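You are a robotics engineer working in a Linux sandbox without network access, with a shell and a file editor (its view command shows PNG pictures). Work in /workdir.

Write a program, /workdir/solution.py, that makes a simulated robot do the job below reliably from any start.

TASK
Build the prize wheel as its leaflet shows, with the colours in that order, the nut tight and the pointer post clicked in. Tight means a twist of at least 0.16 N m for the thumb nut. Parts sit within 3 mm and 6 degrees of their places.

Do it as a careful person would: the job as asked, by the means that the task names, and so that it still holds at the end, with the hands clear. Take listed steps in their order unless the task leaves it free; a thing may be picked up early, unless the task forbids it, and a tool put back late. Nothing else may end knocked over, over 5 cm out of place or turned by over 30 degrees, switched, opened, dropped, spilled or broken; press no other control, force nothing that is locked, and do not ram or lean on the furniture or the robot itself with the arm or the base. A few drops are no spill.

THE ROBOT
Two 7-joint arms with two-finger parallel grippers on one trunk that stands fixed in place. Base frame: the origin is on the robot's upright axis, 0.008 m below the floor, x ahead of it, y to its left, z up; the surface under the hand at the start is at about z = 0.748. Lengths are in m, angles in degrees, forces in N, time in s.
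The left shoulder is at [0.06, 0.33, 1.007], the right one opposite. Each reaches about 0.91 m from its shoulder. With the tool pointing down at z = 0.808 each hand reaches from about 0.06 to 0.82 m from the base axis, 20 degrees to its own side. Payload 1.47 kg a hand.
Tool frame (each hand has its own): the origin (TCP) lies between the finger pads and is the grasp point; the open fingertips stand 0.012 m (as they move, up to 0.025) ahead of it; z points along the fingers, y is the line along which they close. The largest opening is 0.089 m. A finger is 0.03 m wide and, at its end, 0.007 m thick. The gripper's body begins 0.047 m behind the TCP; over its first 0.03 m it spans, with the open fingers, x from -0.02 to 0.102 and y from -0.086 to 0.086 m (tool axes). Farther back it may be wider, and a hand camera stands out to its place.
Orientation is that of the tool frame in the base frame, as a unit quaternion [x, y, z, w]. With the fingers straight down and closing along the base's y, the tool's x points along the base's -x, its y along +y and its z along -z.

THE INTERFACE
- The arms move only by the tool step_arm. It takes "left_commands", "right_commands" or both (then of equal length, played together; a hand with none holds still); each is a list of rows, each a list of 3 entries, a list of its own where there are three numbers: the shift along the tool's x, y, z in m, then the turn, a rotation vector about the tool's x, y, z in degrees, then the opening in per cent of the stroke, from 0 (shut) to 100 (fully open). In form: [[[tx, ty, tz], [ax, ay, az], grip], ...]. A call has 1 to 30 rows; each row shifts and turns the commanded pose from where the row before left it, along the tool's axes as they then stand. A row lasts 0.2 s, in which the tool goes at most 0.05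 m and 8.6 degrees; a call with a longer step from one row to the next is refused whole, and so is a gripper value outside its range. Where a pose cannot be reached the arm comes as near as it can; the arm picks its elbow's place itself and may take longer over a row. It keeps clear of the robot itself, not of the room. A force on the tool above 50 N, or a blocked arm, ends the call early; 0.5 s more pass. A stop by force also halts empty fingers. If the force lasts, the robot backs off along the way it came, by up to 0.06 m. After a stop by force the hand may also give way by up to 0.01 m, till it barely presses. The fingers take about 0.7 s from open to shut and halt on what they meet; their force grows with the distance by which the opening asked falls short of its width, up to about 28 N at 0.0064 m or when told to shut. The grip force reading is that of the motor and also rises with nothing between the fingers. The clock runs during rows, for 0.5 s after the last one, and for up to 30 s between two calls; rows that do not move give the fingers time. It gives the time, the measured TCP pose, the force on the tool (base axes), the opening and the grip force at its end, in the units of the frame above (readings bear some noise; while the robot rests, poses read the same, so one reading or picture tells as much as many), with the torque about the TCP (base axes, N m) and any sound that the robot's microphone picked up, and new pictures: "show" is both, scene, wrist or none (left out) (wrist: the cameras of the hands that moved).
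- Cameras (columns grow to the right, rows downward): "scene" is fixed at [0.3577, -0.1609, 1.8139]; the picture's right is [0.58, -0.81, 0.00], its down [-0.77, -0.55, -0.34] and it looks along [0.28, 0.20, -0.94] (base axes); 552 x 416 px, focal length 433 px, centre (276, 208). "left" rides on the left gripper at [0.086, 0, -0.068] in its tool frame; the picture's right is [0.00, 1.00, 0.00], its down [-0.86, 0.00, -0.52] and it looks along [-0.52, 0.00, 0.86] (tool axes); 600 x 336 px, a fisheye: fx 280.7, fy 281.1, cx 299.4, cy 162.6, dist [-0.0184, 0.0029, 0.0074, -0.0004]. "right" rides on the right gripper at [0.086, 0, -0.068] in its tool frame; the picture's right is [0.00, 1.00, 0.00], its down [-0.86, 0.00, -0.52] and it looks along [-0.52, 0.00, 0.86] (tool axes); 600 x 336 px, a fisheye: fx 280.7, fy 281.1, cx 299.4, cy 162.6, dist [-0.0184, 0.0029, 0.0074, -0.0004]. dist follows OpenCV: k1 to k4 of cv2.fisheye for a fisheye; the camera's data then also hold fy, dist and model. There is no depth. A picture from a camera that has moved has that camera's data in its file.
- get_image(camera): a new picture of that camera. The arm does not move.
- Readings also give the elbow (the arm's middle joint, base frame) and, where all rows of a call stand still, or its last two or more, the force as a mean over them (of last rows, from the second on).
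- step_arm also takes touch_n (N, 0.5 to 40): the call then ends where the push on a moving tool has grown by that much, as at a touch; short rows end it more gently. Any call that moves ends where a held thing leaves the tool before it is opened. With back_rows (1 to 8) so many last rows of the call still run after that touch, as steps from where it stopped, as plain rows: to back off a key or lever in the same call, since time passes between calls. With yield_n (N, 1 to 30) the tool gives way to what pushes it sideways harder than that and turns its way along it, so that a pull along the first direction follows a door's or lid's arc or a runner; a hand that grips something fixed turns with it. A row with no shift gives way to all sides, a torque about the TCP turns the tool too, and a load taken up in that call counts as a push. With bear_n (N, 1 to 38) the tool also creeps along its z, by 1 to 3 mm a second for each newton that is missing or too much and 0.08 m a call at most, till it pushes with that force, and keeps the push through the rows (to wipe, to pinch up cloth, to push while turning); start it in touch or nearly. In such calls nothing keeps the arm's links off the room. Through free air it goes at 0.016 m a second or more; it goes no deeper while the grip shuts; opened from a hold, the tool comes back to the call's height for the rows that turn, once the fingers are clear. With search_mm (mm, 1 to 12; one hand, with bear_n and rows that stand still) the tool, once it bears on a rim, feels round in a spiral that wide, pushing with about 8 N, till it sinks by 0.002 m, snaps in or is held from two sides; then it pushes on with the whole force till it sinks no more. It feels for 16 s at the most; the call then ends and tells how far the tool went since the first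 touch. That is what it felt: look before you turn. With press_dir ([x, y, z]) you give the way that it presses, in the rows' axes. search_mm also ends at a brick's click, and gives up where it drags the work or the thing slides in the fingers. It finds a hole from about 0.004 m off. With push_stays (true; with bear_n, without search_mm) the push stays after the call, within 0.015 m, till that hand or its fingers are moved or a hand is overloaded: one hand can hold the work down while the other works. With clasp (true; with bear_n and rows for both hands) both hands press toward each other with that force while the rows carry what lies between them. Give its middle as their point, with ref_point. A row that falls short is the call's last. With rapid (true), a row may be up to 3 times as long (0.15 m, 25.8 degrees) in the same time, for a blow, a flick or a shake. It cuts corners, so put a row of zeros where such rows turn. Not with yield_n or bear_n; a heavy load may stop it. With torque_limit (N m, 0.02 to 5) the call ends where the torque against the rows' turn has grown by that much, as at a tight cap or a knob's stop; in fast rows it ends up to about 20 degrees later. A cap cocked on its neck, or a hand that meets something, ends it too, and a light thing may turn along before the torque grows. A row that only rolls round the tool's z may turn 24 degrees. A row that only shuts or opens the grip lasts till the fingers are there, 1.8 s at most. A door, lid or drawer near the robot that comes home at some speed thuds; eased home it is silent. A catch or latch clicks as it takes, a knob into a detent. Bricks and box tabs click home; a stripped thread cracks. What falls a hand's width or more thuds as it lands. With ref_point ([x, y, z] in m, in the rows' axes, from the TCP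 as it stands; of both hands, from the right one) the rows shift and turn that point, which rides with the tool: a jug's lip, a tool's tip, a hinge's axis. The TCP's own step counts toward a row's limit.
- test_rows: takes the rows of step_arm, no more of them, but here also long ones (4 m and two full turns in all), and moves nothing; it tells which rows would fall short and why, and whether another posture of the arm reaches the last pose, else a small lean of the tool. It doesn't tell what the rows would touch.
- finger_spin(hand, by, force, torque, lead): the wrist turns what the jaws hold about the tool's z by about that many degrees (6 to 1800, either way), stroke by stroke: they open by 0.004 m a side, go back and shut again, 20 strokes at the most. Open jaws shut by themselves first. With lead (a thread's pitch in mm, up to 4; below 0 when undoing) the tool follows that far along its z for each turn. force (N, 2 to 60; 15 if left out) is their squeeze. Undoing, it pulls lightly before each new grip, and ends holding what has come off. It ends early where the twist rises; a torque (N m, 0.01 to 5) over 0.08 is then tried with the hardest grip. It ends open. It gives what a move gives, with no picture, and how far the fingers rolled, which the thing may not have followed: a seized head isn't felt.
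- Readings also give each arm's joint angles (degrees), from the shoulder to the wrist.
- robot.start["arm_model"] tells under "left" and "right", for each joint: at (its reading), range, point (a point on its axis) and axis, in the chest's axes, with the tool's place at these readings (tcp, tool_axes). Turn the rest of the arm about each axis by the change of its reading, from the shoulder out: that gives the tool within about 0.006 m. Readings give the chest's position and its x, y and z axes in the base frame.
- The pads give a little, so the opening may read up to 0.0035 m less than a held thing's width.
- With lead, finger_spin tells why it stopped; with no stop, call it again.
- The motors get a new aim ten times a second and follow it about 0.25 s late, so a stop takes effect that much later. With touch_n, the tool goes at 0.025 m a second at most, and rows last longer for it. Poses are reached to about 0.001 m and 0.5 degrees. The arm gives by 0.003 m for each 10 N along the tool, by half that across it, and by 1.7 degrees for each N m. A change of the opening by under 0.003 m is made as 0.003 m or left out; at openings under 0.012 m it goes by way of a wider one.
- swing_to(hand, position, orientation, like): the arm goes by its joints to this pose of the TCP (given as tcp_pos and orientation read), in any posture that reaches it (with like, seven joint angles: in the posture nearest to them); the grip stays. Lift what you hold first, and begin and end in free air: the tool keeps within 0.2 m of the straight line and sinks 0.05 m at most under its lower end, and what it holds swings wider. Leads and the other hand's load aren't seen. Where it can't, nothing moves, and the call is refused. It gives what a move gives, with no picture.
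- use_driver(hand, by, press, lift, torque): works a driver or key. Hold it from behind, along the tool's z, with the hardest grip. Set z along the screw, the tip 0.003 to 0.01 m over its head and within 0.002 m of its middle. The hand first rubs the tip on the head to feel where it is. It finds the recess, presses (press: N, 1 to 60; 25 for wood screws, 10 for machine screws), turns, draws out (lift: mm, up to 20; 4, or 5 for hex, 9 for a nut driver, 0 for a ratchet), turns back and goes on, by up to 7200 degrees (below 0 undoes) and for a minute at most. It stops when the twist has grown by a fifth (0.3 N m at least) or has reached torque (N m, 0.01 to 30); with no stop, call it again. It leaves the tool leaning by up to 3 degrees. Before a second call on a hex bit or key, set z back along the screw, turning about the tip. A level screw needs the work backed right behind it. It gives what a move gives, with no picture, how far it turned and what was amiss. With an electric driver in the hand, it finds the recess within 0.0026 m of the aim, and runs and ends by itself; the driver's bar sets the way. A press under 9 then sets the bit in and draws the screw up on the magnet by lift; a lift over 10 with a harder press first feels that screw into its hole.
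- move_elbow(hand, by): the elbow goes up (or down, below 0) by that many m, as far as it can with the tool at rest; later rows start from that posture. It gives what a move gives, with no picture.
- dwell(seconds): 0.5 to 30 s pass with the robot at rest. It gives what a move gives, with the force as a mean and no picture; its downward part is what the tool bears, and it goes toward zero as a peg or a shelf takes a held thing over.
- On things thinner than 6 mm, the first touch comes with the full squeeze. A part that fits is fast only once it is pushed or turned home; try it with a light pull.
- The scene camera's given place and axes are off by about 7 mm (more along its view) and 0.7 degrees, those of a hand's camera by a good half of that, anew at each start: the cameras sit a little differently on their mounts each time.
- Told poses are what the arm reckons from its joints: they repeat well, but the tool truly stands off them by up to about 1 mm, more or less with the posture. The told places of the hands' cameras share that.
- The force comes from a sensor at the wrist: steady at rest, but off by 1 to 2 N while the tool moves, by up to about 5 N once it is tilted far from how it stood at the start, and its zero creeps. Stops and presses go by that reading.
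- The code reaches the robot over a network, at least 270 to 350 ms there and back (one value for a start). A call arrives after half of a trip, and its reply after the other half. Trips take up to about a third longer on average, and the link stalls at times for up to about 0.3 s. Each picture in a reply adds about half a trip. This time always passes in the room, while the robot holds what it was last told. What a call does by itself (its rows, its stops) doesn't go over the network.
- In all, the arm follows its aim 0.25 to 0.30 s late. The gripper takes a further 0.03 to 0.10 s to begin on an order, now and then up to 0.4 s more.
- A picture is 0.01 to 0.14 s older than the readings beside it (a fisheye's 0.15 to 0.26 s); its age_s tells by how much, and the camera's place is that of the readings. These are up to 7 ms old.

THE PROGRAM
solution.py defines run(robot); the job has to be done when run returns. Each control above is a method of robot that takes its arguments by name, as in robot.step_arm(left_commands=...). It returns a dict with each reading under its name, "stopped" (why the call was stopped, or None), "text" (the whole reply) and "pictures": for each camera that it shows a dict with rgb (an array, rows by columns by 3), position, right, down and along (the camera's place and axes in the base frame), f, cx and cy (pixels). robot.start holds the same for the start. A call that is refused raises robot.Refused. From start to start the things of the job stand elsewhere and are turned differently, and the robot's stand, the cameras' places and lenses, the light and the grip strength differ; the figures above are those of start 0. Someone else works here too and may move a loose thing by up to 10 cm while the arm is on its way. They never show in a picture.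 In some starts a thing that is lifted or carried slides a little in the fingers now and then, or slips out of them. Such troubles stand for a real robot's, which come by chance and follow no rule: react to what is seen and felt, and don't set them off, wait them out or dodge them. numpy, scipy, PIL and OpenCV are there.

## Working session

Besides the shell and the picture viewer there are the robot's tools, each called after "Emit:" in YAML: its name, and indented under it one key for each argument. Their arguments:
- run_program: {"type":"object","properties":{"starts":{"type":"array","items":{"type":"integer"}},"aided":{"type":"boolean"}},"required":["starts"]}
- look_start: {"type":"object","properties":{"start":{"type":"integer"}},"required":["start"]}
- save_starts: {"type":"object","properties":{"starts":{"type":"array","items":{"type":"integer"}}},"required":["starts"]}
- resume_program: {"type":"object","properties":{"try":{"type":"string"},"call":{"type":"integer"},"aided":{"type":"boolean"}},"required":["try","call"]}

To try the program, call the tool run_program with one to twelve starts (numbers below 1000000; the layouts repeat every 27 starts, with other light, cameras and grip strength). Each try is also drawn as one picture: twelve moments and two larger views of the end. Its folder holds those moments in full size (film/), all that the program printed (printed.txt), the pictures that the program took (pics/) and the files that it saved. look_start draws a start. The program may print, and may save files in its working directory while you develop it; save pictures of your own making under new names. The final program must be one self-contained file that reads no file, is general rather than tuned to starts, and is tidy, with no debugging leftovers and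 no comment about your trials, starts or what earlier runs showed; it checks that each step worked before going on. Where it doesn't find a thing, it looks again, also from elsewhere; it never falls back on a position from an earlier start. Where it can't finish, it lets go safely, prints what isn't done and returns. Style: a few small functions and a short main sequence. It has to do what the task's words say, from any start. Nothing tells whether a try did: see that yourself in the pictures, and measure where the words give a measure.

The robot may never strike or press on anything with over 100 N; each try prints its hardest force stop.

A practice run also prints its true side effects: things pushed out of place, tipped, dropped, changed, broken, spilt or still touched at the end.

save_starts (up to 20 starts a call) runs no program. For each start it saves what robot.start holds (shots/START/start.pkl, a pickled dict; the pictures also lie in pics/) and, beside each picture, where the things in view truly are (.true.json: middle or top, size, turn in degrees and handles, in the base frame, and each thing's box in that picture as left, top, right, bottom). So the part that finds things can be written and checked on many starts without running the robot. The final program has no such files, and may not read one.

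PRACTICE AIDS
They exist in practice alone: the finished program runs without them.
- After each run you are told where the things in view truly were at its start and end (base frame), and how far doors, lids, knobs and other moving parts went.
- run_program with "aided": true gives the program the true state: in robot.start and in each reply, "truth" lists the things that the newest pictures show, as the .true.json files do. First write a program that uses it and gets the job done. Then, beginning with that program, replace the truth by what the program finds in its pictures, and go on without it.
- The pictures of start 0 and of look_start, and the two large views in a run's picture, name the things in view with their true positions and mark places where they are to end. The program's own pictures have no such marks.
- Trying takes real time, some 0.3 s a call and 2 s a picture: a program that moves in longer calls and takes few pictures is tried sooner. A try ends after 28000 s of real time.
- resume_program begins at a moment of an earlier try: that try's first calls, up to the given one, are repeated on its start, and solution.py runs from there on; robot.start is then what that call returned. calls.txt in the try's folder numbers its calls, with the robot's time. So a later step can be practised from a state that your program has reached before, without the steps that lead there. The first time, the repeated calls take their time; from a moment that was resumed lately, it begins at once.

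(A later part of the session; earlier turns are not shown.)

```bash
cd /workdir && cat src/f_job.py
```

```text
# ---------------------------------------------------------------- taking hold

Grasp = namedtuple('Grasp', 'cost arm tool width goal')
TILTS = (0, 10, 20, 30, 40, 50, -10)


def tool_on(turn, tilt, width, floor):
    """The tool in a part's own frame, with the part's axis on the pads and the lowest finger corner at floor."""
    aside = np.clip(tilt / 2.5, -8, 8)
    height = floor + (15 - abs(aside)) * abs(np.sin(np.radians(tilt))) + 6 * np.cos(np.radians(tilt))
    return tool_pose(0, 0, height, turn, tilt) @ frame((aside, 0, 6 - fingertip(width)))


def stand_off(pose, height=60):
    """Where the hand waits and looks, before and after it is at that pose."""
    return raised(pose, height) @ frame((0, 0, -25))


def strain(arm, pose):
    """What speaks against a pose: a stretched arm, a wrist rolled or bent far or near the trunk, a tool leaning out of the arm's plane.

    With the wrist nearly straight or bent back, such a lean swings the elbow out.
    """
    joints, wrist, spare = arm.posture(pose)
    roll, sideways, spare = abs(joints[6]), abs(arm.sideways(pose)), min(spare, arm.posture(stand_off(pose))[2] + 2)
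    if spare < 4 or roll > 160:
        return np.inf
    excesses = (25 - spare) / 2, (roll - 125) / 5, -joints[5] / 6, (285 - norm(wrist[:2])) / 3, 60 * (sideways - 0.35)
    return roll / 100 + np.interp(joints[5], (5, 30), (20, 3)) * sideways + sum(max(excess, 0) for excess in excesses)


def gape(bench, thing):
    """How much wider than a thing the fingers open to take it."""
    return 7 if thing.tipped() else 22 if bench.astray(thing) else 14


def crowding(bench, arm, pose, opening, thing):
    points = arm.body(pose, opening)
    clearance = min(bench.clearance(points, thing), apply(pose, HAND_BODY)[:, 2].min() - bench.top - 10)
    snags = sum(apart(pose, snag) < 30 and norm(between(pose, snag)[1]) < 20 for snag in bench.snags)
    return max(12 - clearance, 0) + 10 * max(3 - clearance, 0) + 15 * snags ** 2


def best_grasp(bench, thing, base, offsets, tilts):
    """The easiest way to take a thing so that the same hand can put it at one of these offsets from the base."""
    options = []
    for arm in bench.arms:
        for turn, width, floor, drawback in thing.shape.grips:
            for tilt in tilts:
                tool = tool_on(turn, tilt, width, floor)
                cost = strain(arm, thing.pose @ tool) + abs(tilt) * (0.4 if tilt > 0 else 0.8)
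                cost += drawback + apart(arm.pose, thing.pose) / 200
                if cost < np.inf:
                    options += [Grasp(cost + strain(arm, base @ offset @ tool) + abs(wrap(yaw_of(base @ offset) - yaw_of(thing.pose))) / 60,
                                      arm, tool, width, offset) for offset in offsets]
    best = Grasp(np.inf, None, None, None, None)
    for option in sorted(options, key=lambda option: option.cost):
        cost = option.cost
        for pose in (thing.pose, base @ option.goal):
            if cost < best.cost:
                cost += crowding(bench, option.arm, pose @ option.tool, option.width + gape(bench, thing), thing)
        if cost < best.cost:
            best = option._replace(cost=cost)
    return best


def seat_grasp(bench, thing, base, offset):
    """The easiest way to bring a thing to an offset from the base, or to one where it looks the same."""
    alike = [offset @ flat(yaw=yaw) for yaw in range(0, 360, thing.shape.period or 30)]
    return best_grasp(bench, thing, base.pose, alike, [0] if thing.upright is NUT else TILTS)


def relay_grasp(bench, thing, base, offset, bearable):
    """The easiest way to a free spot on the way to its seat, best the middle one.

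    A tipped thing gets a quarter turn back, which needs more room from the trunk, or else it is laid ready for that.
    """
    spots, options = bench.free_spots(thing), []
    turn, tilts, drawbacks = (90, (-30, 60), (15, 0, 0)) if thing.tipped() else (0, TILTS, (0, 10, 10))
    lies = [thing.shape.resting(flat(yaw=yaw) @ frame(turn=(0, turn, 0))) for yaw in range(0, 360, 30)]
    for spot, drawback in zip(spots, drawbacks):
        grasp = best_grasp(bench, thing, flat(), [spot @ lie for lie in lies], tilts)
        onward = seat_grasp(bench, Thing(thing.name, thing.upright, thing.colour, spot), base, offset)
        options.append((grasp.cost + min(onward.cost, 60) + drawback, grasp))
    grasp = min(options, key=lambda option: option[0])[1]
    if thing.tipped() and grasp.cost > bearable:
        return best_grasp(bench, thing, flat(), [spots[0] @ flat(yaw=yaw) for yaw in (-30, 0, 30)], TILTS)
    return grasp


def locate(bench, thing, grasp):
    """Looks at a thing from close by, or else seeks it. Tells whether it lay about where it was thought to."""
    expected = thing.pose
    go(bench, grasp.arm, stand_off(expected @ grasp.tool, 110 if thing is bench.disc else 60))
    grasp.arm.grip = grasp.width + 50
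    view = look(bench, grasp.arm)
    on_table = not (thing is bench.post or thing.tipped() or bench.astray(thing))
    found = (on_table and find(bench, thing, plan_round(bench, [view], thing, 110))
             or fit([view], [thing], (4, 4, 0, 0, 0, 0), bench.others()) > (0.45 if on_table else 0.2))
    if not found:
        seek(bench, thing)
    seen_turn = yaw_of(thing.pose) - yaw_of(expected)
    least_turn = wrap(seen_turn, thing.shape.period or 1)
    thing.pose = thing.pose @ flat(yaw=least_turn - seen_turn)
    return found and apart(thing.pose, expected) < 10 and abs(least_turn) < 8


def drag_clear(bench, thing):
    """Draws a thing that lies hemmed in or far out toward free room and the robot, with the shut fingertips bearing on its top."""
    def gain(shift):
        room = sum(np.log(bench.room(column + shift * share, thing).clip(0.2)).sum() for share in (0.3, 0.6, 1))
        return room - shift[0]

    body, edges = apply(thing.pose, thing.shape.corners[0]), apply(thing.pose, thing.shape.points)
    column = np.vstack([edges, level(edges[:, :2], bench.top + 30)])
    shift = max(level(ring(30, 16), 0), key=gain)
    spot, places = Thing('spot', SPOT, thing.colour), level((body + body.mean(0))[:, :2] / 2, body[:, 2].max() + 12)
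    spot.pose = frame(max(places, key=lambda place: bench.room(place + lattice([0], [0], range(0, 30, 6))).sum()))
    grasp = best_grasp(bench, spot, spot.pose, [frame(shift)], TILTS)
    if grasp.cost < 150 and body[:, 2].min() < bench.top + 8 and thing.shape is not POST:
        arm, above = grasp.arm, spot.pose @ grasp.tool
        go(bench, arm, raised(above, 50))
        arm.jaws(0)
        if arm.touches(raised(above, bench.top + 3 - spot.pose[2, 3])) and arm.pose[2, 3] < above[2, 3] - 8:
            arm.line(frame(shift) @ arm.aim, 3, bear_n=4, press_dir=(-arm.aim[2, :3]).tolist())
        arm.line(raised(arm.aim, 50))


def take_hold(bench, thing, grasp):
    arm, pose = grasp.arm, thing.pose @ grasp.tool
    leeway = 11 if bench.astray(thing) or thing.tipped() else 3
    arm.grip = grasp.width + gape(bench, thing)
    if arm.touches(raised(pose, thing.shape.height + 5 + leeway), 5, 6) or arm.touches(pose, 4, 5):
        if arm.pose[2, 3] > pose[2, 3] + leeway:
            bench.snags.append(pose)
            arm.line(raised(arm.aim, 50))
            drag_clear(bench, thing)
            raise Trouble(f'the hand met something above the {thing.name}')
        arm.line(raised(arm.aim, 2))
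    arm.jaws(0)
    if abs(arm.opening - grasp.width) > min(0.3 * grasp.width, 6.5):
        raise Trouble(f'the fingers missed the {thing.name}')
    if thing.shape.period and thing.shape not in (DISC, WEDGE):
        thing.pose = thing.pose @ flat(yaw=wrap(bearing_of(arm.pose[:, 1]) - yaw_of(thing.pose), 90))
    arm.take(thing)


def lift(bench, arm, height=SPINDLE_TOP + 15):
    """Lifts the load straight up to a height above the table, and lets go if it is stuck."""
    if arm.touches(raised(arm.aim, max(bench.top + height - arm.load.pose[2, 3], 1)), 4, 7):
        arm.release()
        raise Trouble('a part is stuck')


def lift_off(bench, arm):
    """Lifts the load off the table, drawing it away from under the wheel's rim first."""
    points = apply(raised(arm.load.pose, 5), arm.load.shape.points)
    shifts = lattice(range(-40, 41, 4), range(-40, 41, 4), [0])
    free = norm((points + shifts[:, None] - bench.foot.pose[:3, 3])[..., :2], axis=2).min(1) > DISC.radius + 10
    if bench.disc in bench.built and not free[len(shifts) // 2]:
        shift = max(shifts[free], key=lambda shift: bench.room(points + shift, arm.load, limit=5).min() - norm(shift) / 5)
        arm.line(raised(arm.aim, 5))
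        arm.line(frame(shift) @ arm.aim, 4)
    lift(bench, arm, 18)


def lift_post(bench, arm):
    """Lifts in two stages, so that a post that slides down to its tenon is noticed while it is still in its holder."""
    lift(bench, arm, 40)
    lift(bench, arm, 52)


def set_down(bench, arm, goal):
    thing, height = arm.load, 85 if arm.load.tipped() else 30
    travel(bench, arm, raised(goal @ inv(arm.hold), height))
    arm.touches(raised(goal @ inv(arm.hold), -15), 3)
    arm.release()
    thing.pose = goal
    arm.line(raised(arm.aim, height + 25))


def fetch(bench, thing, base, offset):
    """Picks a thing up in a grasp that suits its seat; where there is none, it first sets it right at a handier spot."""
    bearable = 35
    for _ in range(8):
        grasp = seat_grasp(bench, thing, base, offset)
        lies_badly = bench.astray(thing) or thing.tipped()
        direct = grasp.cost < (300 if thing is bench.post else bearable) and not lies_badly
        if not direct:
            grasp = relay_grasp(bench, thing, base, offset, bearable + 45)
        if grasp.cost > 300:
            drag_clear(bench, thing)
            raise Trouble(f'the {thing.name} is out of reach')
        if locate(bench, thing, grasp):
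            take_hold(bench, thing, grasp)
            (lift if lies_badly else lift_post if thing is bench.post else lift_off)(bench, grasp.arm)
            if direct:
                return grasp
            set_down(bench, grasp.arm, grasp.goal)
            bearable += 30
            if thing.tipped():
                thing.shape, thing.pose = thing.upright, thing.pose @ thing.shape.stand
                seek(bench, thing)
    raise Trouble(f'the {thing.name} could not be taken')


def put_aside(bench, arm):
    def cost(goal):
        pose = goal @ inv(arm.hold)
        return strain(arm, pose) + crowding(bench, arm, pose, arm.opening + 12, arm.load) + apart(pose, arm.pose) / 200

    lift(bench, arm)
    goals = [spot @ flat(yaw=yaw_of(arm.load.pose) + turn) for spot in bench.free_spots(arm.load) for turn in (0, -30, 30)]
    set_down(bench, arm, min(goals, key=cost))


def let_go(bench):
    """Puts down what a hand still holds and lifts the hands clear."""
    for arm in bench.arms:
        if arm.load:
            put_aside(bench, arm)
        elif arm.pose[2, 3] < bench.top + 130:
            arm.release()
            arm.line(raised(arm.aim, 60))
        if arm.opening < FULL_OPENING - 3:
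            arm.jaws(FULL_OPENING)


# ---------------------------------------------------------------- keeping track of the work

def track(bench, view, base, shift=3, turn=8):
    """Corrects the place of the wheel or of its stand, whichever the base belongs to, and gives the match."""
    if base is bench.foot:
        return fit([view], bench.stand(), (shift, shift, 0, 0, 0, turn / 2), bench.others())
    match = fit([view], bench.wheel(), (shift, shift, 0, 0, 0, turn), bench.others())
    move(bench.stand(), flat(*(bench.disc.pose - bench.foot.pose)[:2, 3]))
    return match


def track_base(bench, view, thing, base):
    """Tells whether the base is about where it was. The disc and the pointer hide too much of theirs to tell."""
    return thing in (bench.disc, bench.pointer) or track(bench, view, base) > 0.3


def review(bench):
    """Finds what is built so far anew, in case it was shifted or the wheel was turned. Gives the view."""
    view, foot = look_down(bench, bench.foot.pose), bench.foot.pose
    if bench.disc not in bench.built:
        stayed = fit([view], [bench.foot], (3, 3, 0, 0, 0, 3), bench.others()) > 0.45
        if not stayed and not find(bench, bench.foot, whole_plan(bench, [view])):
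            seek(bench, bench.foot)
        move(bench.built[1:], bench.foot.pose @ inv(foot))
        return view
    starts = [(bench.disc.pose @ flat(yaw=turn), abs(turn) / 2000) for turn in range(-135, 181, 45)]
    fit_from(starts, [view], bench.wheel(), (15, 15, 0, 0, 0, 22), bench.others())
    if track(bench, view, bench.disc) < 0.3:
        raise Trouble('the wheel is not where it was')
    track(bench, view, bench.foot, 0, 20)
    return view


def check_hold(view, grasp):
    """Measures how the part really sits in the fingers; a tall one may have tipped, and the disc may have slid far down."""
    thing = grasp.arm.load
    tall, turns = thing.shape in (DISC, POST), thing.shape in (DISC, WEDGE)
    starts = [(raised(thing.pose, -slid), slid / 500) for slid in ((0, 8, 18) if thing.shape is DISC else [0])]
    pads = thing.pose @ flat(yaw=bearing_of(grasp.tool[:, 1]) + 90)
    fit_from(starts, [view], [thing], (4, 2, {DISC: 4, POST: 1}.get(thing.shape, 0), 0, 4 * tall, 8 * turns), pivot=pads)
    grasp.arm.take(thing)


def in_seat(bench, view, thing, base, offset, needed):
    thing.pose = base.pose @ offset
    match = fit([view], [thing], (4, 4, 0, 0, 0, {45: 22, 360: 8}.get(thing.shape.period, 0)), bench.others())
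    shift, turn = between(base.pose @ offset, thing.pose)
    return match > needed and norm(shift) < (2.2 if thing.shape is WEDGE else 4) and (thing.shape.period < 360 or norm(turn) < 5)


def check_seat(bench, arm, thing, base, offset):
    """Lets go, draws the hand back and makes sure that the thing is seen in its seat, from there or from above."""
    if arm.load:
        arm.release()
    arm.line(raised(arm.aim, 30), 8)
    arm.grip = FULL_OPENING
    arm.line(stand_off(arm.aim, 30), 20)
    view = look(bench, arm)
    track_base(bench, view, thing, base)
    if not in_seat(bench, view, thing, base, offset, 0.2) and not in_seat(bench, review(bench), thing, base, offset, 0.35):
        raise Trouble(f'the {thing.name} is not in its seat')
    bench.built.append(thing)
    if thing is not bench.disc:
        thing.pose = base.pose @ offset
    track_base(bench, view, thing, base)


# ---------------------------------------------------------------- putting together

def tap_post(bench, arm, rim):
    """Taps the post on the socket's rim to feel how far it has slid in the fingers; the camera looks along it and can't tell."""
    go(bench, arm, raised(rim @ inv(arm.hold), 29))
    if arm.touches(raised(rim @ inv(arm.hold), -15)):
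        bench.post.pose = raised(bench.post.pose, (rim - bench.post.pose)[2, 3])
        arm.take(bench.post)
    arm.line(raised(rim @ inv(arm.hold), 22))


def bring(bench, grasp, base, entry):
    """Carries the part over its seat, lines it up by eye and gives the tool's pose for the seat."""
    arm = grasp.arm
    if arm.load is bench.post:
        tap_post(bench, arm, base.pose @ grasp.goal @ flat(y=6, z=entry))
    view = look(bench, arm, raised(base.pose @ grasp.goal @ inv(arm.hold), entry + 22))
    check_hold(view, grasp)
    if not track_base(bench, view, arm.load, base):
        raise Trouble(f'the {base.name} is not where it was')
    seated = base.pose @ grasp.goal @ inv(arm.hold)
    arm.touches(raised(seated, entry + 9), 6, 5)
    return seated


def slide_on(bench, arm, seated, slack=6):
    """Lowers the part till it bears within slack of its seat, feeling for the hole wherever it catches above that."""
    for width in (3, 4, 5):
        touched = arm.touches(raised(arm.aim, seated[2, 3] - arm.aim[2, 3] - 4))
        if arm.pose[2, 3] > seated[2, 3] + slack:
            arm.press(4, search_mm=width)
        elif arm.pose[2, 3] > seated[2, 3] + 2:
            arm.press(4)
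        if touched and arm.pose[2, 3] < seated[2, 3] + slack:
            return
    raise Trouble(f'the {arm.load.name} does not go on')


def lay_in(bench, arm, seated):
    arm.touches(raised(seated, -1), 1.5, 2)


def screw_on(bench, arm, seated):
    """Starts the nut on its thread in one long turn, then spins it down till it is tight. If it binds early, it comes off again."""
    axis = flat(*arm.load.pose[:3, 3])
    travel(bench, arm, about(axis, (0, 0, 6, 0, 0, arm.azimuth(axis[:3, 3]) + 140 - yaw_of(seated))) @ arm.aim)
    slide_on(bench, arm, raised(seated, THREAD_LENGTH), 2.5)
    for _ in range(2):
        axis = flat(*arm.load.pose[:3, 3])
        arm.follow([about(axis, (0, 0, 0, 0, 0, -turn)) @ arm.aim for turn in range(10, 141, 10)], bear_n=4, torque_limit=TIGHT)
    arm.touches(raised(arm.aim, 8), 0.5)
    if arm.load.pose[2, 3] > axis[2, 3] + 2.5:
        raise Trouble('the nut did not take the thread')
    arm.release()
    whole = 360 * THREAD_LENGTH / PITCH
    rolled, stopped = arm.spin(2 * whole, torque=TIGHT)
    if 'rose to the torque' not in stopped or rolled < 0.55 * whole:
        arm.spin(-whole)
        arm.jaws(0)
        arm.load = bench.nut
        raise Trouble('the nut does not run down tight')


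def click_in(bench, arm, seated):
    """Presses the post home. Where the fingers slide along it instead, they press on the shoulders beside its tenon."""
    slide_on(bench, arm, seated, 12)
    tenon = flat(*arm.load.pose[:3, 3]) @ tool_on(*stance(arm, arm.pose)[3:5], 10, 56)
    if arm.clicks(20) or arm.clicks(32):
        return
    arm.release()
    arm.line(raised(tenon, 8))
    arm.jaws(13)
    clicked = arm.touches(raised(tenon, -15)) and (arm.clicks(38) or arm.clicks(38))
    arm.jaws(30)
    if not clicked:
        raise Trouble('the post did not click')


def assemble(bench, thing, base, offset, entry, put=slide_on):
    """Brings a thing to an offset from the base; it first meets its counterpart at entry above that seat.

    After a mishap it tries once more with the same hold, or else starts afresh from wherever the thing lies.
    """
    grasp = None
    for attempt in range(7):
        try:
            if grasp and grasp.arm.load and (attempt % 2 or thing is bench.post):
                lift(bench, grasp.arm)
            else:
                if attempt:
                    grasp = None
                    let_go(bench)
                    review(bench)
                    seek(bench, thing)
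                grasp = fetch(bench, thing, base, offset)
            put(bench, grasp.arm, bring(bench, grasp, base, entry))
            return check_seat(bench, grasp.arm, thing, base, offset)
        except Trouble as trouble:
            print('Mishap:', trouble)
    raise Trouble(f'the {thing.name} could not be put in place')


def lead_by_peg(bench, wedge, path):
    """Takes a wedge of the wheel by its peg and leads it along a path of offsets from its seat."""
    seat, grasp = wedge.pose, best_grasp(bench, wedge, wedge.pose, path[-1:], TILTS)
    if grasp.cost > 100:
        raise Trouble(f'the peg of a {wedge.name} is out of reach')
    go(bench, grasp.arm, stand_off(seat @ path[0] @ grasp.tool))
    take_hold(bench, wedge, grasp._replace(tool=path[0] @ grasp.tool))
    grasp.arm.load = None
    grasp.arm.follow([seat @ offset @ grasp.tool for offset in path[1:]], touch_n=6)


def turn_wheel(bench, turn):
    arc = [about(flat(-PEG_RADIUS - 1), (0, 0, 0, 0, 0, angle)) for angle in np.linspace(0, turn, 16)]
    lead_by_peg(bench, min(bench.wedges, key=lambda wedge: wedge.pose[0, 3]), arc)
    move(bench.wheel(), about(bench.disc.pose, (0, 0, 0, 0, 0, turn)))


def shift_from_seat(bench, view, wedge):
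    """How far a wedge is seen off its seat. One that was pushed outward rides on the disc's rim, tip down."""
    seat = wedge.pose
    fit_from([(seat, 0), (seat @ flat(9) @ ON_THE_RIM, 0.05)], [view], [wedge], (6, 4, 0, 0, 0, 6), bench.others())
    shift, wedge.pose = between(seat, wedge.pose)[0], seat
    return shift * (1, 1, 0)


def true_up(bench):
    """Sees to it that each wedge lies in its field and that the first faces the socket. If so, it gives their colours."""
    for _ in range(6):
        try:
            let_go(bench)
            view = review(bench)
            turn = wrap(yaw_of(bench.foot.pose) - yaw_of(bench.disc.pose))
            wedge, shift = max(((wedge, shift_from_seat(bench, view, wedge)) for wedge in bench.wedges), key=lambda pair: pair[1][0])
            if shift[0] > 2.5:
                lead_by_peg(bench, wedge, [frame(shift * share) @ ON_THE_RIM for share in np.linspace(1, -0.1, 9)])
            elif abs(turn) > 3:
                turn_wheel(bench, np.clip(turn, -45, 45))
            else:
                return colours_round(view, raised(bench.disc.pose, 11), (35, 42, 49, 70))
        except Trouble as trouble:
            print('Mishap:', trouble)
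    let_go(bench)
    return None


def build(bench):
    colours = get_ready(bench)
    assemble(bench, bench.bearing, bench.foot, flat(z=16), SPINDLE_TOP - 16)
    assemble(bench, bench.disc, bench.foot, flat(z=26), SPINDLE_TOP - 26)
    for field, colour in enumerate(colours):
        wedge = min((wedge for wedge in bench.wedges if wedge.colour == colour and wedge not in bench.built),
                    key=lambda wedge: apart(wedge.pose, bench.foot.pose))
        assemble(bench, wedge, bench.disc, flat(yaw=45 * field) @ flat(PEG_RADIUS + 1, z=5), 6, lay_in)
    assemble(bench, bench.cover, bench.disc, flat(z=13), SPINDLE_TOP - 39)
    assemble(bench, bench.nut, bench.disc, flat(z=31.5), SPINDLE_TOP - 57.5, screw_on)
    true_up(bench)
    assemble(bench, bench.post, bench.foot, flat(SOCKET_RADIUS, z=8), 15, click_in)
    assemble(bench, bench.pointer, bench.foot, flat(SOCKET_RADIUS, z=64, yaw=180), 13)
    if true_up(bench) != colours:
        raise Trouble('the wedges do not lie as in the leaflet')


def run(robot):
    bench = Bench(robot)
    for step in (build, let_go, let_go, park_both):
        try:
            step(bench)
        except Trouble as trouble:
            loose = [thing.name for thing in bench.things if thing not in (*bench.built, bench.leaflet, bench.holder)]
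            print(f'Not done: {trouble}. Still loose: {", ".join(loose) or "nothing"}.')
```

```bash
cd /workdir && cat src/a_camera.py src/b_parts.py src/d_arm.py
```

```text
"""Builds the prize wheel. Lengths are in mm and angles in degrees; a pose is a 4x4 matrix in the base frame."""
from collections import namedtuple

import cv2
import numpy as np
from numpy.linalg import inv, norm
from scipy.spatial import ConvexHull, KDTree
from scipy.spatial.transform import Rotation


class Trouble(Exception):
    """A step did not work out."""


class Blocked(Trouble):
    """An arm can't get where it was sent."""


# ---------------------------------------------------------------- poses

def frame(shift=(0, 0, 0), turn=(0, 0, 0)):
    pose = np.eye(4)
    pose[:3, :3], pose[:3, 3] = cv2.Rodrigues(np.radians(turn))[0], shift
    return pose


def flat(x=0, y=0, z=0, yaw=0):
    return frame((x, y, z), (0, 0, yaw))


def tool_pose(x, y, z, yaw, tilt, cant=0):
    """The tool pointing down with its camera toward yaw, the fingers leaning that way by tilt and sideways by cant."""
    return flat(x, y, z, yaw) @ frame(turn=(180 + cant, 0, 0)) @ frame(turn=(0, tilt, 0))


def raised(pose, height):
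    return flat(z=height) @ pose


def about(pivot, change):
    """The motion that shifts and turns by change in the pivot's axes."""
    return pivot @ frame(change[:3], change[3:]) @ inv(pivot)


def between(start, end):
    """The shift and the turn that lead from start to end, in the axes of start."""
    step = inv(start) @ end
    return step[:3, 3], Rotation.from_matrix(step[:3, :3]).as_rotvec(degrees=True)


def apply(pose, points):
    return np.asarray(points) @ pose[:3, :3].T + pose[:3, 3]


def bearing_of(vector):
    return np.degrees(np.arctan2(vector[1], vector[0]))


def yaw_of(pose):
    return bearing_of(pose[:, 0])


def wrap(angle, period=360):
    return (angle + period / 2) % period - period / 2


def apart(a, b):
    return norm(a[:2, 3] - b[:2, 3])


def unit(vectors):
    return vectors / (norm(vectors, axis=-1, keepdims=True) + 1e-12)


def lattice(*axes):
    return np.stack(np.meshgrid(*axes, indexing='ij'), -1).reshape(-1, len(axes)).astype(float)


def fingertip(opening):
    """How far the fingertips stand ahead of the TCP."""
    return np.sqrt(55 ** 2 - (opening / 2 - 9) ** 2) - 30


# ---------------------------------------------------------------- pictures

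class View:
    """A picture from an arm's camera."""

    def __init__(self, picture, arm):
        self.lens, self.mount, self.bias = picture, arm.mount, arm.bias
        self.told = frame(np.multiply(picture['position'], 1000))
        self.told[:3, :3] = np.transpose([picture[axis] for axis in ('right', 'down', 'along')])
        rgb = cv2.GaussianBlur(np.float32(picture['rgb']) / 255, (0, 0), 0.7)
        self.lab, self.tone = cv2.cvtColor(rgb, cv2.COLOR_RGB2Lab), np.log(rgb + 0.02)
        self.clear = np.zeros(rgb.shape[:2], np.uint8)
        cv2.circle(self.clear[3:-20], (int(picture['cx']), int(picture['cy'])), 275, 1, -1)
        margin = 0.5 if arm.mount.any() else 7
        pad, tip, half = arm.opening / 2 - margin, fingertip(arm.opening) + margin, 15 + margin
        finger = np.vstack([lattice((-half, half), (pad, pad + 2 * margin + thick), [tip - back]) for thick, back in ((8, 0), (18, 52))])
        knuckle = lattice((-20, 20), (pad + 4, pad + 48), (-47, tip - 42))
        for part in (finger, knuckle, finger * (1, -1, 1), knuckle * (1, -1, 1)):
            cv2.fillConvexPoly(self.clear, cv2.convexHull(np.int32(self.project(apply(arm.pose, part)))), 0)

    def camera(self):
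        return frame(self.bias) @ self.told @ frame(self.mount[:3], self.mount[3:])

    def shows(self, points):
        return sample(self.clear, self.project(points)[None], cv2.INTER_NEAREST)[0] > 0

    def tones(self, points):
        """The colours of those of the points that it shows."""
        return sample(self.tone, self.project(points)[None])[0, self.shows(points)]

    def project(self, points):
        x, y, z = np.moveaxis(apply(inv(self.camera()), points), -1, 0)
        radius = np.hypot(x, y) + 1e-9
        angle = np.arctan2(radius, z)
        scale = angle * np.polyval([*self.lens['dist'][::-1], 1], angle ** 2) / radius
        return np.stack([self.lens['cx'] + self.lens['f'] * scale * x, self.lens['cy'] + self.lens['fy'] * scale * y], -1)


def sample(image, pixels, method=cv2.INTER_LINEAR):
    return cv2.remap(image, np.float32(pixels), None, method)


# ---------------------------------------------------------------- the kit

def ring(radius, count=32):
    angles = np.arange(count) * 2 * np.pi / count
    return radius / np.cos(np.pi / count) * np.c_[np.cos(angles), np.sin(angles)]


def oblong(length, width, x=0, yaw=0):
    corners = np.array([(-1, -1, 0), (1, -1, 0), (1, 1, 0), (-1, 1, 0)]) * (length / 2, width / 2, 0)
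    return apply(flat(yaw=yaw) @ flat(x), corners)[:, :2]


def level(outline, height):
    return np.c_[outline, np.full(len(outline), height)]


class Shape:
    """Convex prisms (outline, bottom, top), further edges (outline, heights), and fillers: prisms whose edges don't show.

    It looks the same after a turn by period (0: round). Its grips tell, for turns of the hand about its z axis,
    its width between the pads, how far above its underside the fingertips stay, and what speaks against that grip.
    Each of its falls (a yaw and the turn about x and y that undoes it) leaves it lying as another shape, gripped at the pinch.
    """

    def __init__(self, prisms, lines=(), period=360, grips=(), fillers=(), stand=np.eye(4), falls=(), pinch=(0, 0, 0)):
        self.period, self.grips, self.stand = period, grips, stand
        self.twist = {0: 0, 45: 22}.get(period, 6)
        loops = [level(outline, height) for outline, *heights in [*prisms, *lines] for height in heights]
        sides = [side for loop in loops for side in zip(loop, np.roll(loop, -1, 0))]
        for outline, bottom, top in prisms:
            if len(outline) < 5 and top - bottom > 10:
                sides += zip(level(outline, bottom), level(outline, top))
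        marks = [(a + (b - a) * (i + 0.5) / count, unit(b - a)) for a, b in sides
                 for count in [max(1, int(norm(b - a) ** 0.6 - 1))] for i in range(count)]
        self.points = apply(stand, [point for point, _ in marks])
        self.ahead = apply(stand, [point + 0.1 * tangent for point, tangent in marks])
        self.corners = [apply(stand, np.vstack([level(outline, z) for z in heights])) for outline, *heights in [*prisms, *fillers]]
        faces = [np.unique(ConvexHull(corners).equations.round(5), axis=0) for corners in self.corners]
        self.faces, self.firsts = np.vstack(faces), np.cumsum([0] + [len(f) for f in faces[:-1]])
        self.radius, self.height = np.hypot(*np.vstack(self.corners)[:, :2].T).max(), np.vstack(self.corners)[:, 2].max()
        self.fallen = []
        for yaw, *turn in falls:
            lying = self.resting(inv(frame(pinch) @ flat(yaw=yaw) @ frame(turn=(*turn, 0))))
            across = apply(lying, np.vstack(self.corners))[:, 1]
            lying[1, 3] -= (across.min() + across.max()) / 2
            lying_grips = all_round(np.ptp(across), 1.5) if 180 in turn and not period else by_faces(0, np.ptp(across), 1.5, 0, 30)
            self.fallen.append(Shape(prisms, lines, period if 180 in turn else 360, lying_grips, fillers, lying))

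    def resting(self, pose):
        """The pose, raised or lowered so that the shape's lowest corner is at height zero."""
        return raised(pose, -apply(pose, np.vstack(self.corners))[:, 2].min())


class Thing:
    def __init__(self, name, shape, colour, pose=None):
        self.name, self.upright, self.shape, self.colour, self.pose = name, shape, shape, colour, pose

    def tipped(self):
        return self.shape is not self.upright

    def lean(self):
        """Which way, and how far, its top is turned to the side."""
        return np.zeros(2) if self.pose is None else (self.pose @ self.shape.stand)[:2, 2]

    def outside(self, points):
        """How far the points lie outside each of its faces."""
        return apply(inv(self.pose), points) @ self.shape.faces[:, :3].T + self.shape.faces[:, 3]

    def distance(self, points):
        return np.maximum.reduceat(self.outside(points), self.shape.firsts, 1).min(1)

    def hides(self, points, eye):
        near, far = self.outside(points) + 0.2, self.outside([eye]) + 0.2
        crossing = near / (near - far + 1e-9)
        enter = np.maximum.reduceat(np.where(near > far, crossing, 0), self.shape.firsts, 1)
        leave = np.minimum.reduceat(np.where(near > far, 1, crossing), self.shape.firsts, 1)
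        return (np.maximum(enter, 0) < leave).any(1)


def move(things, motion):
    for thing in things:
        thing.pose = motion @ thing.pose


def all_round(width, floor, blind=0):
    """Grips on a round shank; blind is the drawback of having the camera on the side of the x axis."""
    return [(turn, width, floor, blind * max(np.cos(np.radians(turn)), 0)) for turn in range(0, 360, 15)]


def by_faces(turn, width, floor, drawback=0, skew=0):
    """Grips from two opposite sides, up to skew off square; the closing jaws turn the part straight."""
    return [(turn + side + off, width, floor, drawback + abs(off) * 1.5) for side in (0, 180) for off in range(-skew, skew + 1, 6)]


PEG_RADIUS, SOCKET_RADIUS, SPINDLE_TOP = 88.8, 125.7, 70
THREAD_LENGTH, PITCH, TIGHT = 7.5, 1.25, 0.22
ON_THE_RIM = frame((0, 0, 4.5), (0, -5, 0))
FOOT = Shape([(ring(79.8, 60), 0, 10), (oblong(62, 30, 108.5), 0, 7), (oblong(23.8, 28, SOCKET_RADIUS), 0, 23),
              (ring(4, 12), 0, SPINDLE_TOP)], [(oblong(14.3, 19.4, SOCKET_RADIUS), 23)])
BEARING = Shape([(ring(19.8), 0, 10)], [(ring(4.2, 12), 10)], 0, all_round(39.8, 1.5), falls=[(0, 0, 90)], pinch=(0, 0, 5))
RIBS = [oblong(86, 2.7, 59, 22.5 + 45 * k) for k in range(8)]
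DISC = Shape([], [(ring(16), 27), (ring(105.1, 60), 10), (ring(102, 60)[::-1], 10)] + [(rib, 10.2) for rib in RIBS], 45, all_round(32, 12),
             [(ring(16), 5, 27), (ring(105, 60), 0, 8)])
WEDGE = Shape([(np.array([(19.5, 6.5), (19.5, -6.5), *[(100.2 * np.cos(a), 100.2 * np.sin(a)) for a in np.linspace(-0.379, 0.379, 9)]])
                - (PEG_RADIUS, 0), 0, 6)], grips=all_round(12, 8.5, 6), fillers=[(ring(6, 10), 0, 24)],
              falls=[(49, -46, 142), (-49, 46, 142)], pinch=(-29, 0, 3))
COVER = Shape([(ring(25.9), 0, 18.3)], [(ring(3.8, 12)[::-1], 18.3), (ring(16.6), 0)], 0, all_round(51.8, 3),
              falls=[(0, 0, 90), (0, 0, -90), (0, 0, 180)], pinch=(0, 0, 9))
NUT = Shape([(ring(14.3), 6, 16)], [(ring(4, 12), 16)], 0, all_round(29, 3), [(ring(8, 12), 0, 6)],
            falls=[(0, 0, 90), (0, 0, 180)], pinch=(0, 0, 11))
POST = Shape([(oblong(12, 18), 0, 56), (oblong(6, 10), 56, 69.5)], period=180, grips=by_faces(0, 18, 32),
             falls=[(0, 0, 90), (90, 0, 90)], pinch=(0, 0, 38))
POINTER = Shape([(oblong(22.2, 24.2), 0, 15.5), (np.array([(11, -11.8), (52.5, 0), (11, 11.8)]), 0, 4)],
                [(oblong(6.6, 10)[::-1], 0, 15.5)],
                grips=by_faces(0, 24, 2, 0, 24) + by_faces(90, 22, 6, 15, 24) + by_faces(45, 28, 6, 60, 12) + by_faces(135, 28, 6, 60, 12),
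                falls=[(90, 0, 90), (-90, 0, 90), (0, 0, 90), (0, 0, 180)], pinch=(0, 0, 4))
HOLDER = Shape([(oblong(40, 80), 0, 14)], period=180)
LEAFLET = Shape([(np.array([(-96, 0), (97, 0), (38, 265)]), -210, 210)], stand=frame(turn=(90, 0, 0)))
SPOT = Shape([(ring(3, 6), -1, 0)], grips=all_round(0, 0))
LEAFLET_HEM = Shape([(oblong(24, 424, -85), 0, 1)])


# ---------------------------------------------------------------- the arms

FULL_OPENING = 88.8
UPPER_ARM, FOREARM, WRIST_OFFSET, HAND_LENGTH = 297.7, 351.2, 76, 247
HAND_BODY = np.vstack([lattice((50, 68, 86, 104), (-20, 0, 20), (-47, -75, -102))]
                      + [level(ring(40, 12) * (0.8 if z > -100 else 1, 1.1), z) for z in range(-75, -300, -35)])


def finger_points(opening):
    tip = fingertip(opening)
    sections = [(15, 7 + back / 5, tip - back) for back in (0, 8, 15, 22, 30)]
    sections += [(15, 0, tip), (17, 22, tip - 45), (20, 42, -47), (20, 42, -77)]
    return np.vstack([lattice((-half, 0, half), (-opening / 2 - out, opening / 2 + out), [z]) for half, out, z in sections])


class Arm:
    def __init__(self, robot, hand):
        self.robot, self.hand, self.side = robot, hand, 1 if hand == 'left' else -1
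        self.shoulder = np.add(robot.start['chest position'], robot.start['arm_model'][hand]['point'][0]) * 1000
        self.mount, self.bias, self.table_tone = np.zeros(6), np.zeros(3), 0
        self.grip, self.load, self.hold = FULL_OPENING, None, None
        self.read(robot.start)

    def read(self, reply, aim=None):
        """Takes in a reply. Rows count from the aim, which is the measured pose unless a plain move ran to its end."""
        turn = Rotation.from_quat(reply[self.hand + '_orientation']).as_rotvec(degrees=True)
        self.pose = frame(np.multiply(reply[self.hand + '_tcp_pos'], 1000) + self.bias, turn)
        self.aim = self.pose if aim is None or reply['stopped'] else aim
        self.opening, self.joints = reply[self.hand + '_grip_width'] * 1000, np.array(reply[self.hand + '_joint angles'])
        if self.load:
            self.load.pose = self.pose @ self.hold
            if self.opening < 0.6 * min(width for _, width, _, _ in self.load.shape.grips):
                name, self.load = self.load.name, None
                raise Trouble(f'the {name} slipped out')
        return reply

    def call(self, control, aim=None, **arguments):
        try:
            return self.read(control(**arguments), aim)
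        except self.robot.Refused as refusal:
            raise Blocked(f'the {self.hand} arm refused: {refusal}') from None

    def posture(self, pose):
        """The joint angles with the elbow up for this pose, the wrist's place and the reach that is to spare."""
        along, camera_side = pose[:3, 2], pose[:3, 0]
        flange = pose[:3, 3] - HAND_LENGTH * along - self.shoulder
        out = unit(flange * (1, 1, 0))
        offset = unit(out - along * (out @ along))
        wrist = flange - WRIST_OFFSET * offset
        span = np.clip(norm(wrist), 60, UPPER_ARM + FOREARM - 1)
        elbow = 22.9 + np.degrees(np.arccos((span ** 2 - UPPER_ARM ** 2 - FOREARM ** 2) / (2 * UPPER_ARM * FOREARM)))
        lift = 10.2 + np.degrees(np.arccos((span ** 2 + UPPER_ARM ** 2 - FOREARM ** 2) / (2 * span * UPPER_ARM)))
        lean = bearing_of((wrist[2], wrist @ out)) - lift
        pitch = 180 - bearing_of((-along[2], along @ out)) - lean - elbow
        roll = bearing_of((offset @ camera_side, np.cross(camera_side, offset) @ along))
        joints = [-self.side * bearing_of(out), lean, 0, elbow, 0, pitch, self.side * roll]
        return joints, wrist + self.shoulder, min(UPPER_ARM + FOREARM - norm(wrist), norm(wrist) - 175)

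    def azimuth(self, place):
        return bearing_of(place[:2] - self.shoulder[:2])

    def sideways(self, pose):
        """The sine of the tool's lean out of the arm's plane."""
        return pose[:3, 2] @ flat(yaw=self.azimuth(pose[:3, 3]))[:3, 1]

    def body(self, pose, opening):
        """Points on the hand and the wrist at this pose."""
        wrist = self.posture(pose)[1]
        housing = lattice((-50, 0, 50), self.side * np.array([-50, 10, 70, 125]), (-48, 48))
        return np.vstack([apply(pose, finger_points(opening)), apply(pose, HAND_BODY), apply(flat(*wrist, self.azimuth(wrist)), housing)])

    def swing(self, pose):
        """Goes by the joints. An elbow that has swung out comes back up little by little, or the hand would dip on the way."""
        swung = wrap(self.joints - self.posture(self.pose)[0])
        amount = max(abs(swung[2]), abs(swung[4]), 20)
        like = self.posture(pose)[0] + swung * min(amount - 20, 45) / amount
        self.call(self.robot.swing_to, pose, hand=self.hand, like=like.clip(-174, 174).tolist(),
                  position=((pose[:3, 3] - self.bias) / 1000).tolist(), orientation=Rotation.from_matrix(pose[:3, :3]).as_quat().tolist())
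        if norm(between(self.pose, pose)[0]) > 8:
            raise Blocked(f'the {self.hand} arm was held up')

    def follow(self, poses, **options):
        """Moves through the poses, one row each."""
        steps = [between(start, end) for start, end in zip([self.aim, *poses], poses)]
        rows = [[(shift / 1000).tolist(), turn.tolist(), 100 * min(self.grip / FULL_OPENING, 1)] for shift, turn in steps]
        return self.call(self.robot.step_arm, None if 'bear_n' in options else poses[-1], **{self.hand + '_commands': rows}, **options)

    def line(self, goal, step=15, **options):
        shift, turn = between(self.aim, goal)
        count = int(np.clip(max(norm(shift) / step, norm(turn) / 5) + 1, 1, 30))
        return self.follow([self.aim @ frame(shift * share, turn * share) for share in np.linspace(0, 1, count + 1)[1:]], **options)

    def touches(self, goal, step=2, force=3):
        """Moves toward the goal and tells whether it met something on the way."""
        return bool(self.line(goal, step, touch_n=force)['stopped'])

    def press(self, force, **options):
        return self.follow([self.aim] * 10, bear_n=force, press_dir=(-self.aim[2, :3]).tolist(), **options)

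    def clicks(self, force):
        """Presses down, giving way sideways, and tells whether a click was heard. The swing takes the push off again."""
        text = self.press(force, yield_n=1.5)['text']
        self.swing(self.pose)
        return 'snap' in text or 'click' in text

    def spin(self, angle, **options):
        """Spins a nut along its thread. Gives how far the fingers rolled and why they stopped."""
        rolled, stopped, way = 0, None, 1 if angle > 0 else -1
        for _ in range(6):
            if not stopped and rolled < abs(angle):
                reply = self.call(self.robot.finger_spin, hand=self.hand, by=900 * way, lead=PITCH * way, **options)
                rolled, stopped = rolled + abs(reply['fingers rolled']), reply['stopped']
        self.grip = self.opening
        return rolled, stopped or ''

    def take(self, thing):
        self.load, self.hold = thing, inv(self.pose) @ thing.pose

    def jaws(self, opening):
        self.grip = opening
        self.follow([self.aim])

    def release(self):
        self.load = None
        self.jaws(self.opening + 12)

    def view(self):
        return View(self.follow([self.aim] * 2, show='wrist')['pictures'][self.hand], self)
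```

```bash
cd /workdir && ls runs/068_start474675 && cat runs/068_start474675/printed.txt && ls runs/068_start474675/pics | grep png | tr '\n' ' ' && cat runs/068_start474675/pics/134*.json && cat fh.py && sed -n 125,200p runs/068_start474675/calls.txt | cut -c1-150
```

```text
calls.txt
film
film.png
pics
printed.txt
solution.py
Mishap: the disc slipped out
Mishap: the fingers missed the red wedge
Mishap: the disc is not where it was
Mishap: the disc is not where it was
Mishap: the disc is not where it was
Mishap: the disc is not where it was
Mishap: the disc is not where it was
Mishap: the disc is not where it was
Not done: the red wedge could not be put in place. Still loose: red wedge, yellow wedge, green wedge, blue wedge, cover, post, pointer, nut.
000_left.png 000_right.png 000_scene.png 009_left.png 011_left.png 014_left.png 020_right.png 023_right.png 025_right.png 040_right.png 043_right.png 045_right.png 048_right.png 051_right.png 069_left.png 072_left.png 074_left.png 077_left.png 079_left.png 083_left.png 085_left.png 088_left.png 093_right.png 096_right.png 098_right.png 101_right.png 109_left.png 120_left.png 127_left.png 134_right.png 136_right.png 138_right.png 151_right.png 154_right.png 156_right.png 159_right.png 161_right.png 171_right.png 181_right.png 183_right.png 195_right.png 202_right.png 208_left.png 217_left.png 224_left.png 226_left.png 234_left.png 241_left.png 243_left.png 252_left.png 258_left.png 261_left.png 274_right.png 281_left.png 283_left.png 287_left.png 299_left.png 316_right.png 323_left.png 325_left.png 328_left.png 337_left.png 340_left.png 357_right.png 364_left.png 366_left.png 369_left.png 378_left.png 381_left.png 398_right.png 406_left.png 408_left.png 410_left.png 419_left.png {"position": [0.6088, -0.3116, 0.9767],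 "right": [0.0029, -1.0, -0.0011], "down": [-0.8573, -0.003, 0.5148], "along": [-0.5148, -0.0006, -0.8573], "f": 280.7, "cx": 299.4, "cy": 162.6, "fy": 281.1, "dist": [-0.0184, 0.0029, 0.0074, -0.0004], "model": "fisheye", "age_s": 0.236}import pickle,glob,sys,numpy as np,cv2,types
from numpy.linalg import inv
np.set_printoptions(suppress=True,precision=2,linewidth=200)
def core():
    S=types.ModuleType('S'); exec(''.join(open(f).read() for f in sorted(glob.glob('/workdir/'+__import__('os').environ.get('SRC','src')+'/[a-y]_*.py'))),S.__dict__); return S
S=core()
START=pickle.load(open('/workdir/shots/0/start.pkl','rb'))
def allpics(d): return sorted((p for p in glob.glob(d+'/pics/*.png') if not p.split('/')[-1].startswith('000')),key=lambda p:int(p.split('/')[-1].split('_')[0]))
def load(d):
    F=pickle.load(open(d+'/fits.pkl','rb')) or []; pics=allpics(d)
    for f in F: f['file']=pics[f['pic']-1]; f['run']=d
    return F
def scene(f):
    b=S.Bench(types.SimpleNamespace(start=START)); b.top=f['top']
    for t,p in zip(b.things,f['poses']): t.pose=None if p is None else p.copy()
    a=b.arms[f['arm']['hand']=='left']
    for k in ('mount','bias','pose','opening'): setattr(a,k,np.copy(f['arm'][k]) if k!='opening' else f['arm'][k])
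    v=S.View(dict(f['arm']['lens'],rgb=cv2.imread(f['file'])[...,::-1]),a)
    return b,a,v
def true(f,thing):
    best=None; flat=S.flat
    for t in f['truth']:
        n=t['name']
        if not all(w in n for w in thing.name.split()) or (thing.name=='pointer' and 'post' in n): continue
        c=np.array(t['centre'])*1000; p=flat(c[0],c[1],t['foot_top_z'][0]*1000,t['yaw']+90)
        p=p@(flat(-30.3) if 'foot' in n else flat(28.8) if 'wedge' in n else flat(yaw=180)@flat(-20.3) if n=='red pointer' else flat())
        if best is None or S.apart(p,thing.pose)<best[0]: best=S.apart(p,thing.pose),p,t
    return best and best[1:]
def overlay(v,groups,others=(),k=2):
    img=((v.lens['rgb'][...,::-1]/255.)**.75*255).astype(np.uint8); img=cv2.resize(img,None,fx=k,fy=k,interpolation=cv2.INTER_CUBIC)
    for things,col in zip(groups,[(255,0,255),(255,255,0),(0,0,0)]):
        for u in (v.project(S.visible_edges(v,things,others)[0])+.5)*k-.5: cv2.circle(img,(int(round(u[0])),int(round(u[1]))),1,col,-1)
    return img[::-1,::-1][:,100*k:500*k]
125 298.8 s swing_to
126 300.9 s step_arm
127 302.7 s swing_to
128 304.0 s step_arm
129 309.1 s swing_to
130 310.6 s step_arm
131 312.5 s swing_to
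132 313.7 s step_arm
133 319.2 s step_arm
134 321.9 s step_arm
135 323.1 s step_arm
136 325.0 s step_arm
137 326.2 s swing_to
138 328.3 s swing_to
139 330.5 s swing_to
140 332.4 s swing_to
141 333.7 s step_arm
142 335.5 s step_arm
143 337.8 s step_arm
144 343.1 s step_arm
145 344.6 s step_arm
146 350.9 s step_arm
147 352.2 s step_arm
148 354.0 s step_arm
149 355.5 s step_arm
150 356.8 s step_arm
151 359.5 s swing_to
152 361.1 s step_arm
153 364.8 s step_arm
154 367.5 s step_arm
155 368.8 s step_arm
156 370.0 s step_arm
157 371.2 s step_arm
158 372.9 s step_arm
159 374.2 s swing_to
160 375.4 s swing_to
161 377.4 s swing_to
162 379.3 s swing_to
163 380.6 s step_arm
164 382.3 s step_arm
165 384.9 s step_arm
166 386.2 s step_arm
167 387.9 s step_arm
168 389.4 s step_arm
169 390.6 s step_arm
170 393.1 s swing_to
171 394.6 s swing_to
172 396.9 s swing_to
173 399.6 s swing_to
174 401.6 s swing_to
175 403.6 s step_arm
176 407.2 s step_arm
177 409.9 s step_arm
178 411.9 s step_arm
179 413.8 s step_arm
180 415.5 s swing_to
181 417.0 s swing_to
182 419.4 s swing_to
183 421.5 s step_arm
184 423.2 s step_arm
185 426.1 s step_arm
186 427.3 s step_arm
187 429.0 s step_arm
188 431.0 s step_arm
189 432.2 s step_arm
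190 435.1 s swing_to
191 436.8 s step_arm
192 440.6 s step_arm
193 443.3 s step_arm
194 444.6 s step_arm
195 446.4 s step_arm
196 447.6 s swing_to
197 449.5 s swing_to
198 451.4 s swing_to
199 452.7 s step_arm
200 454.4 s step_arm
```

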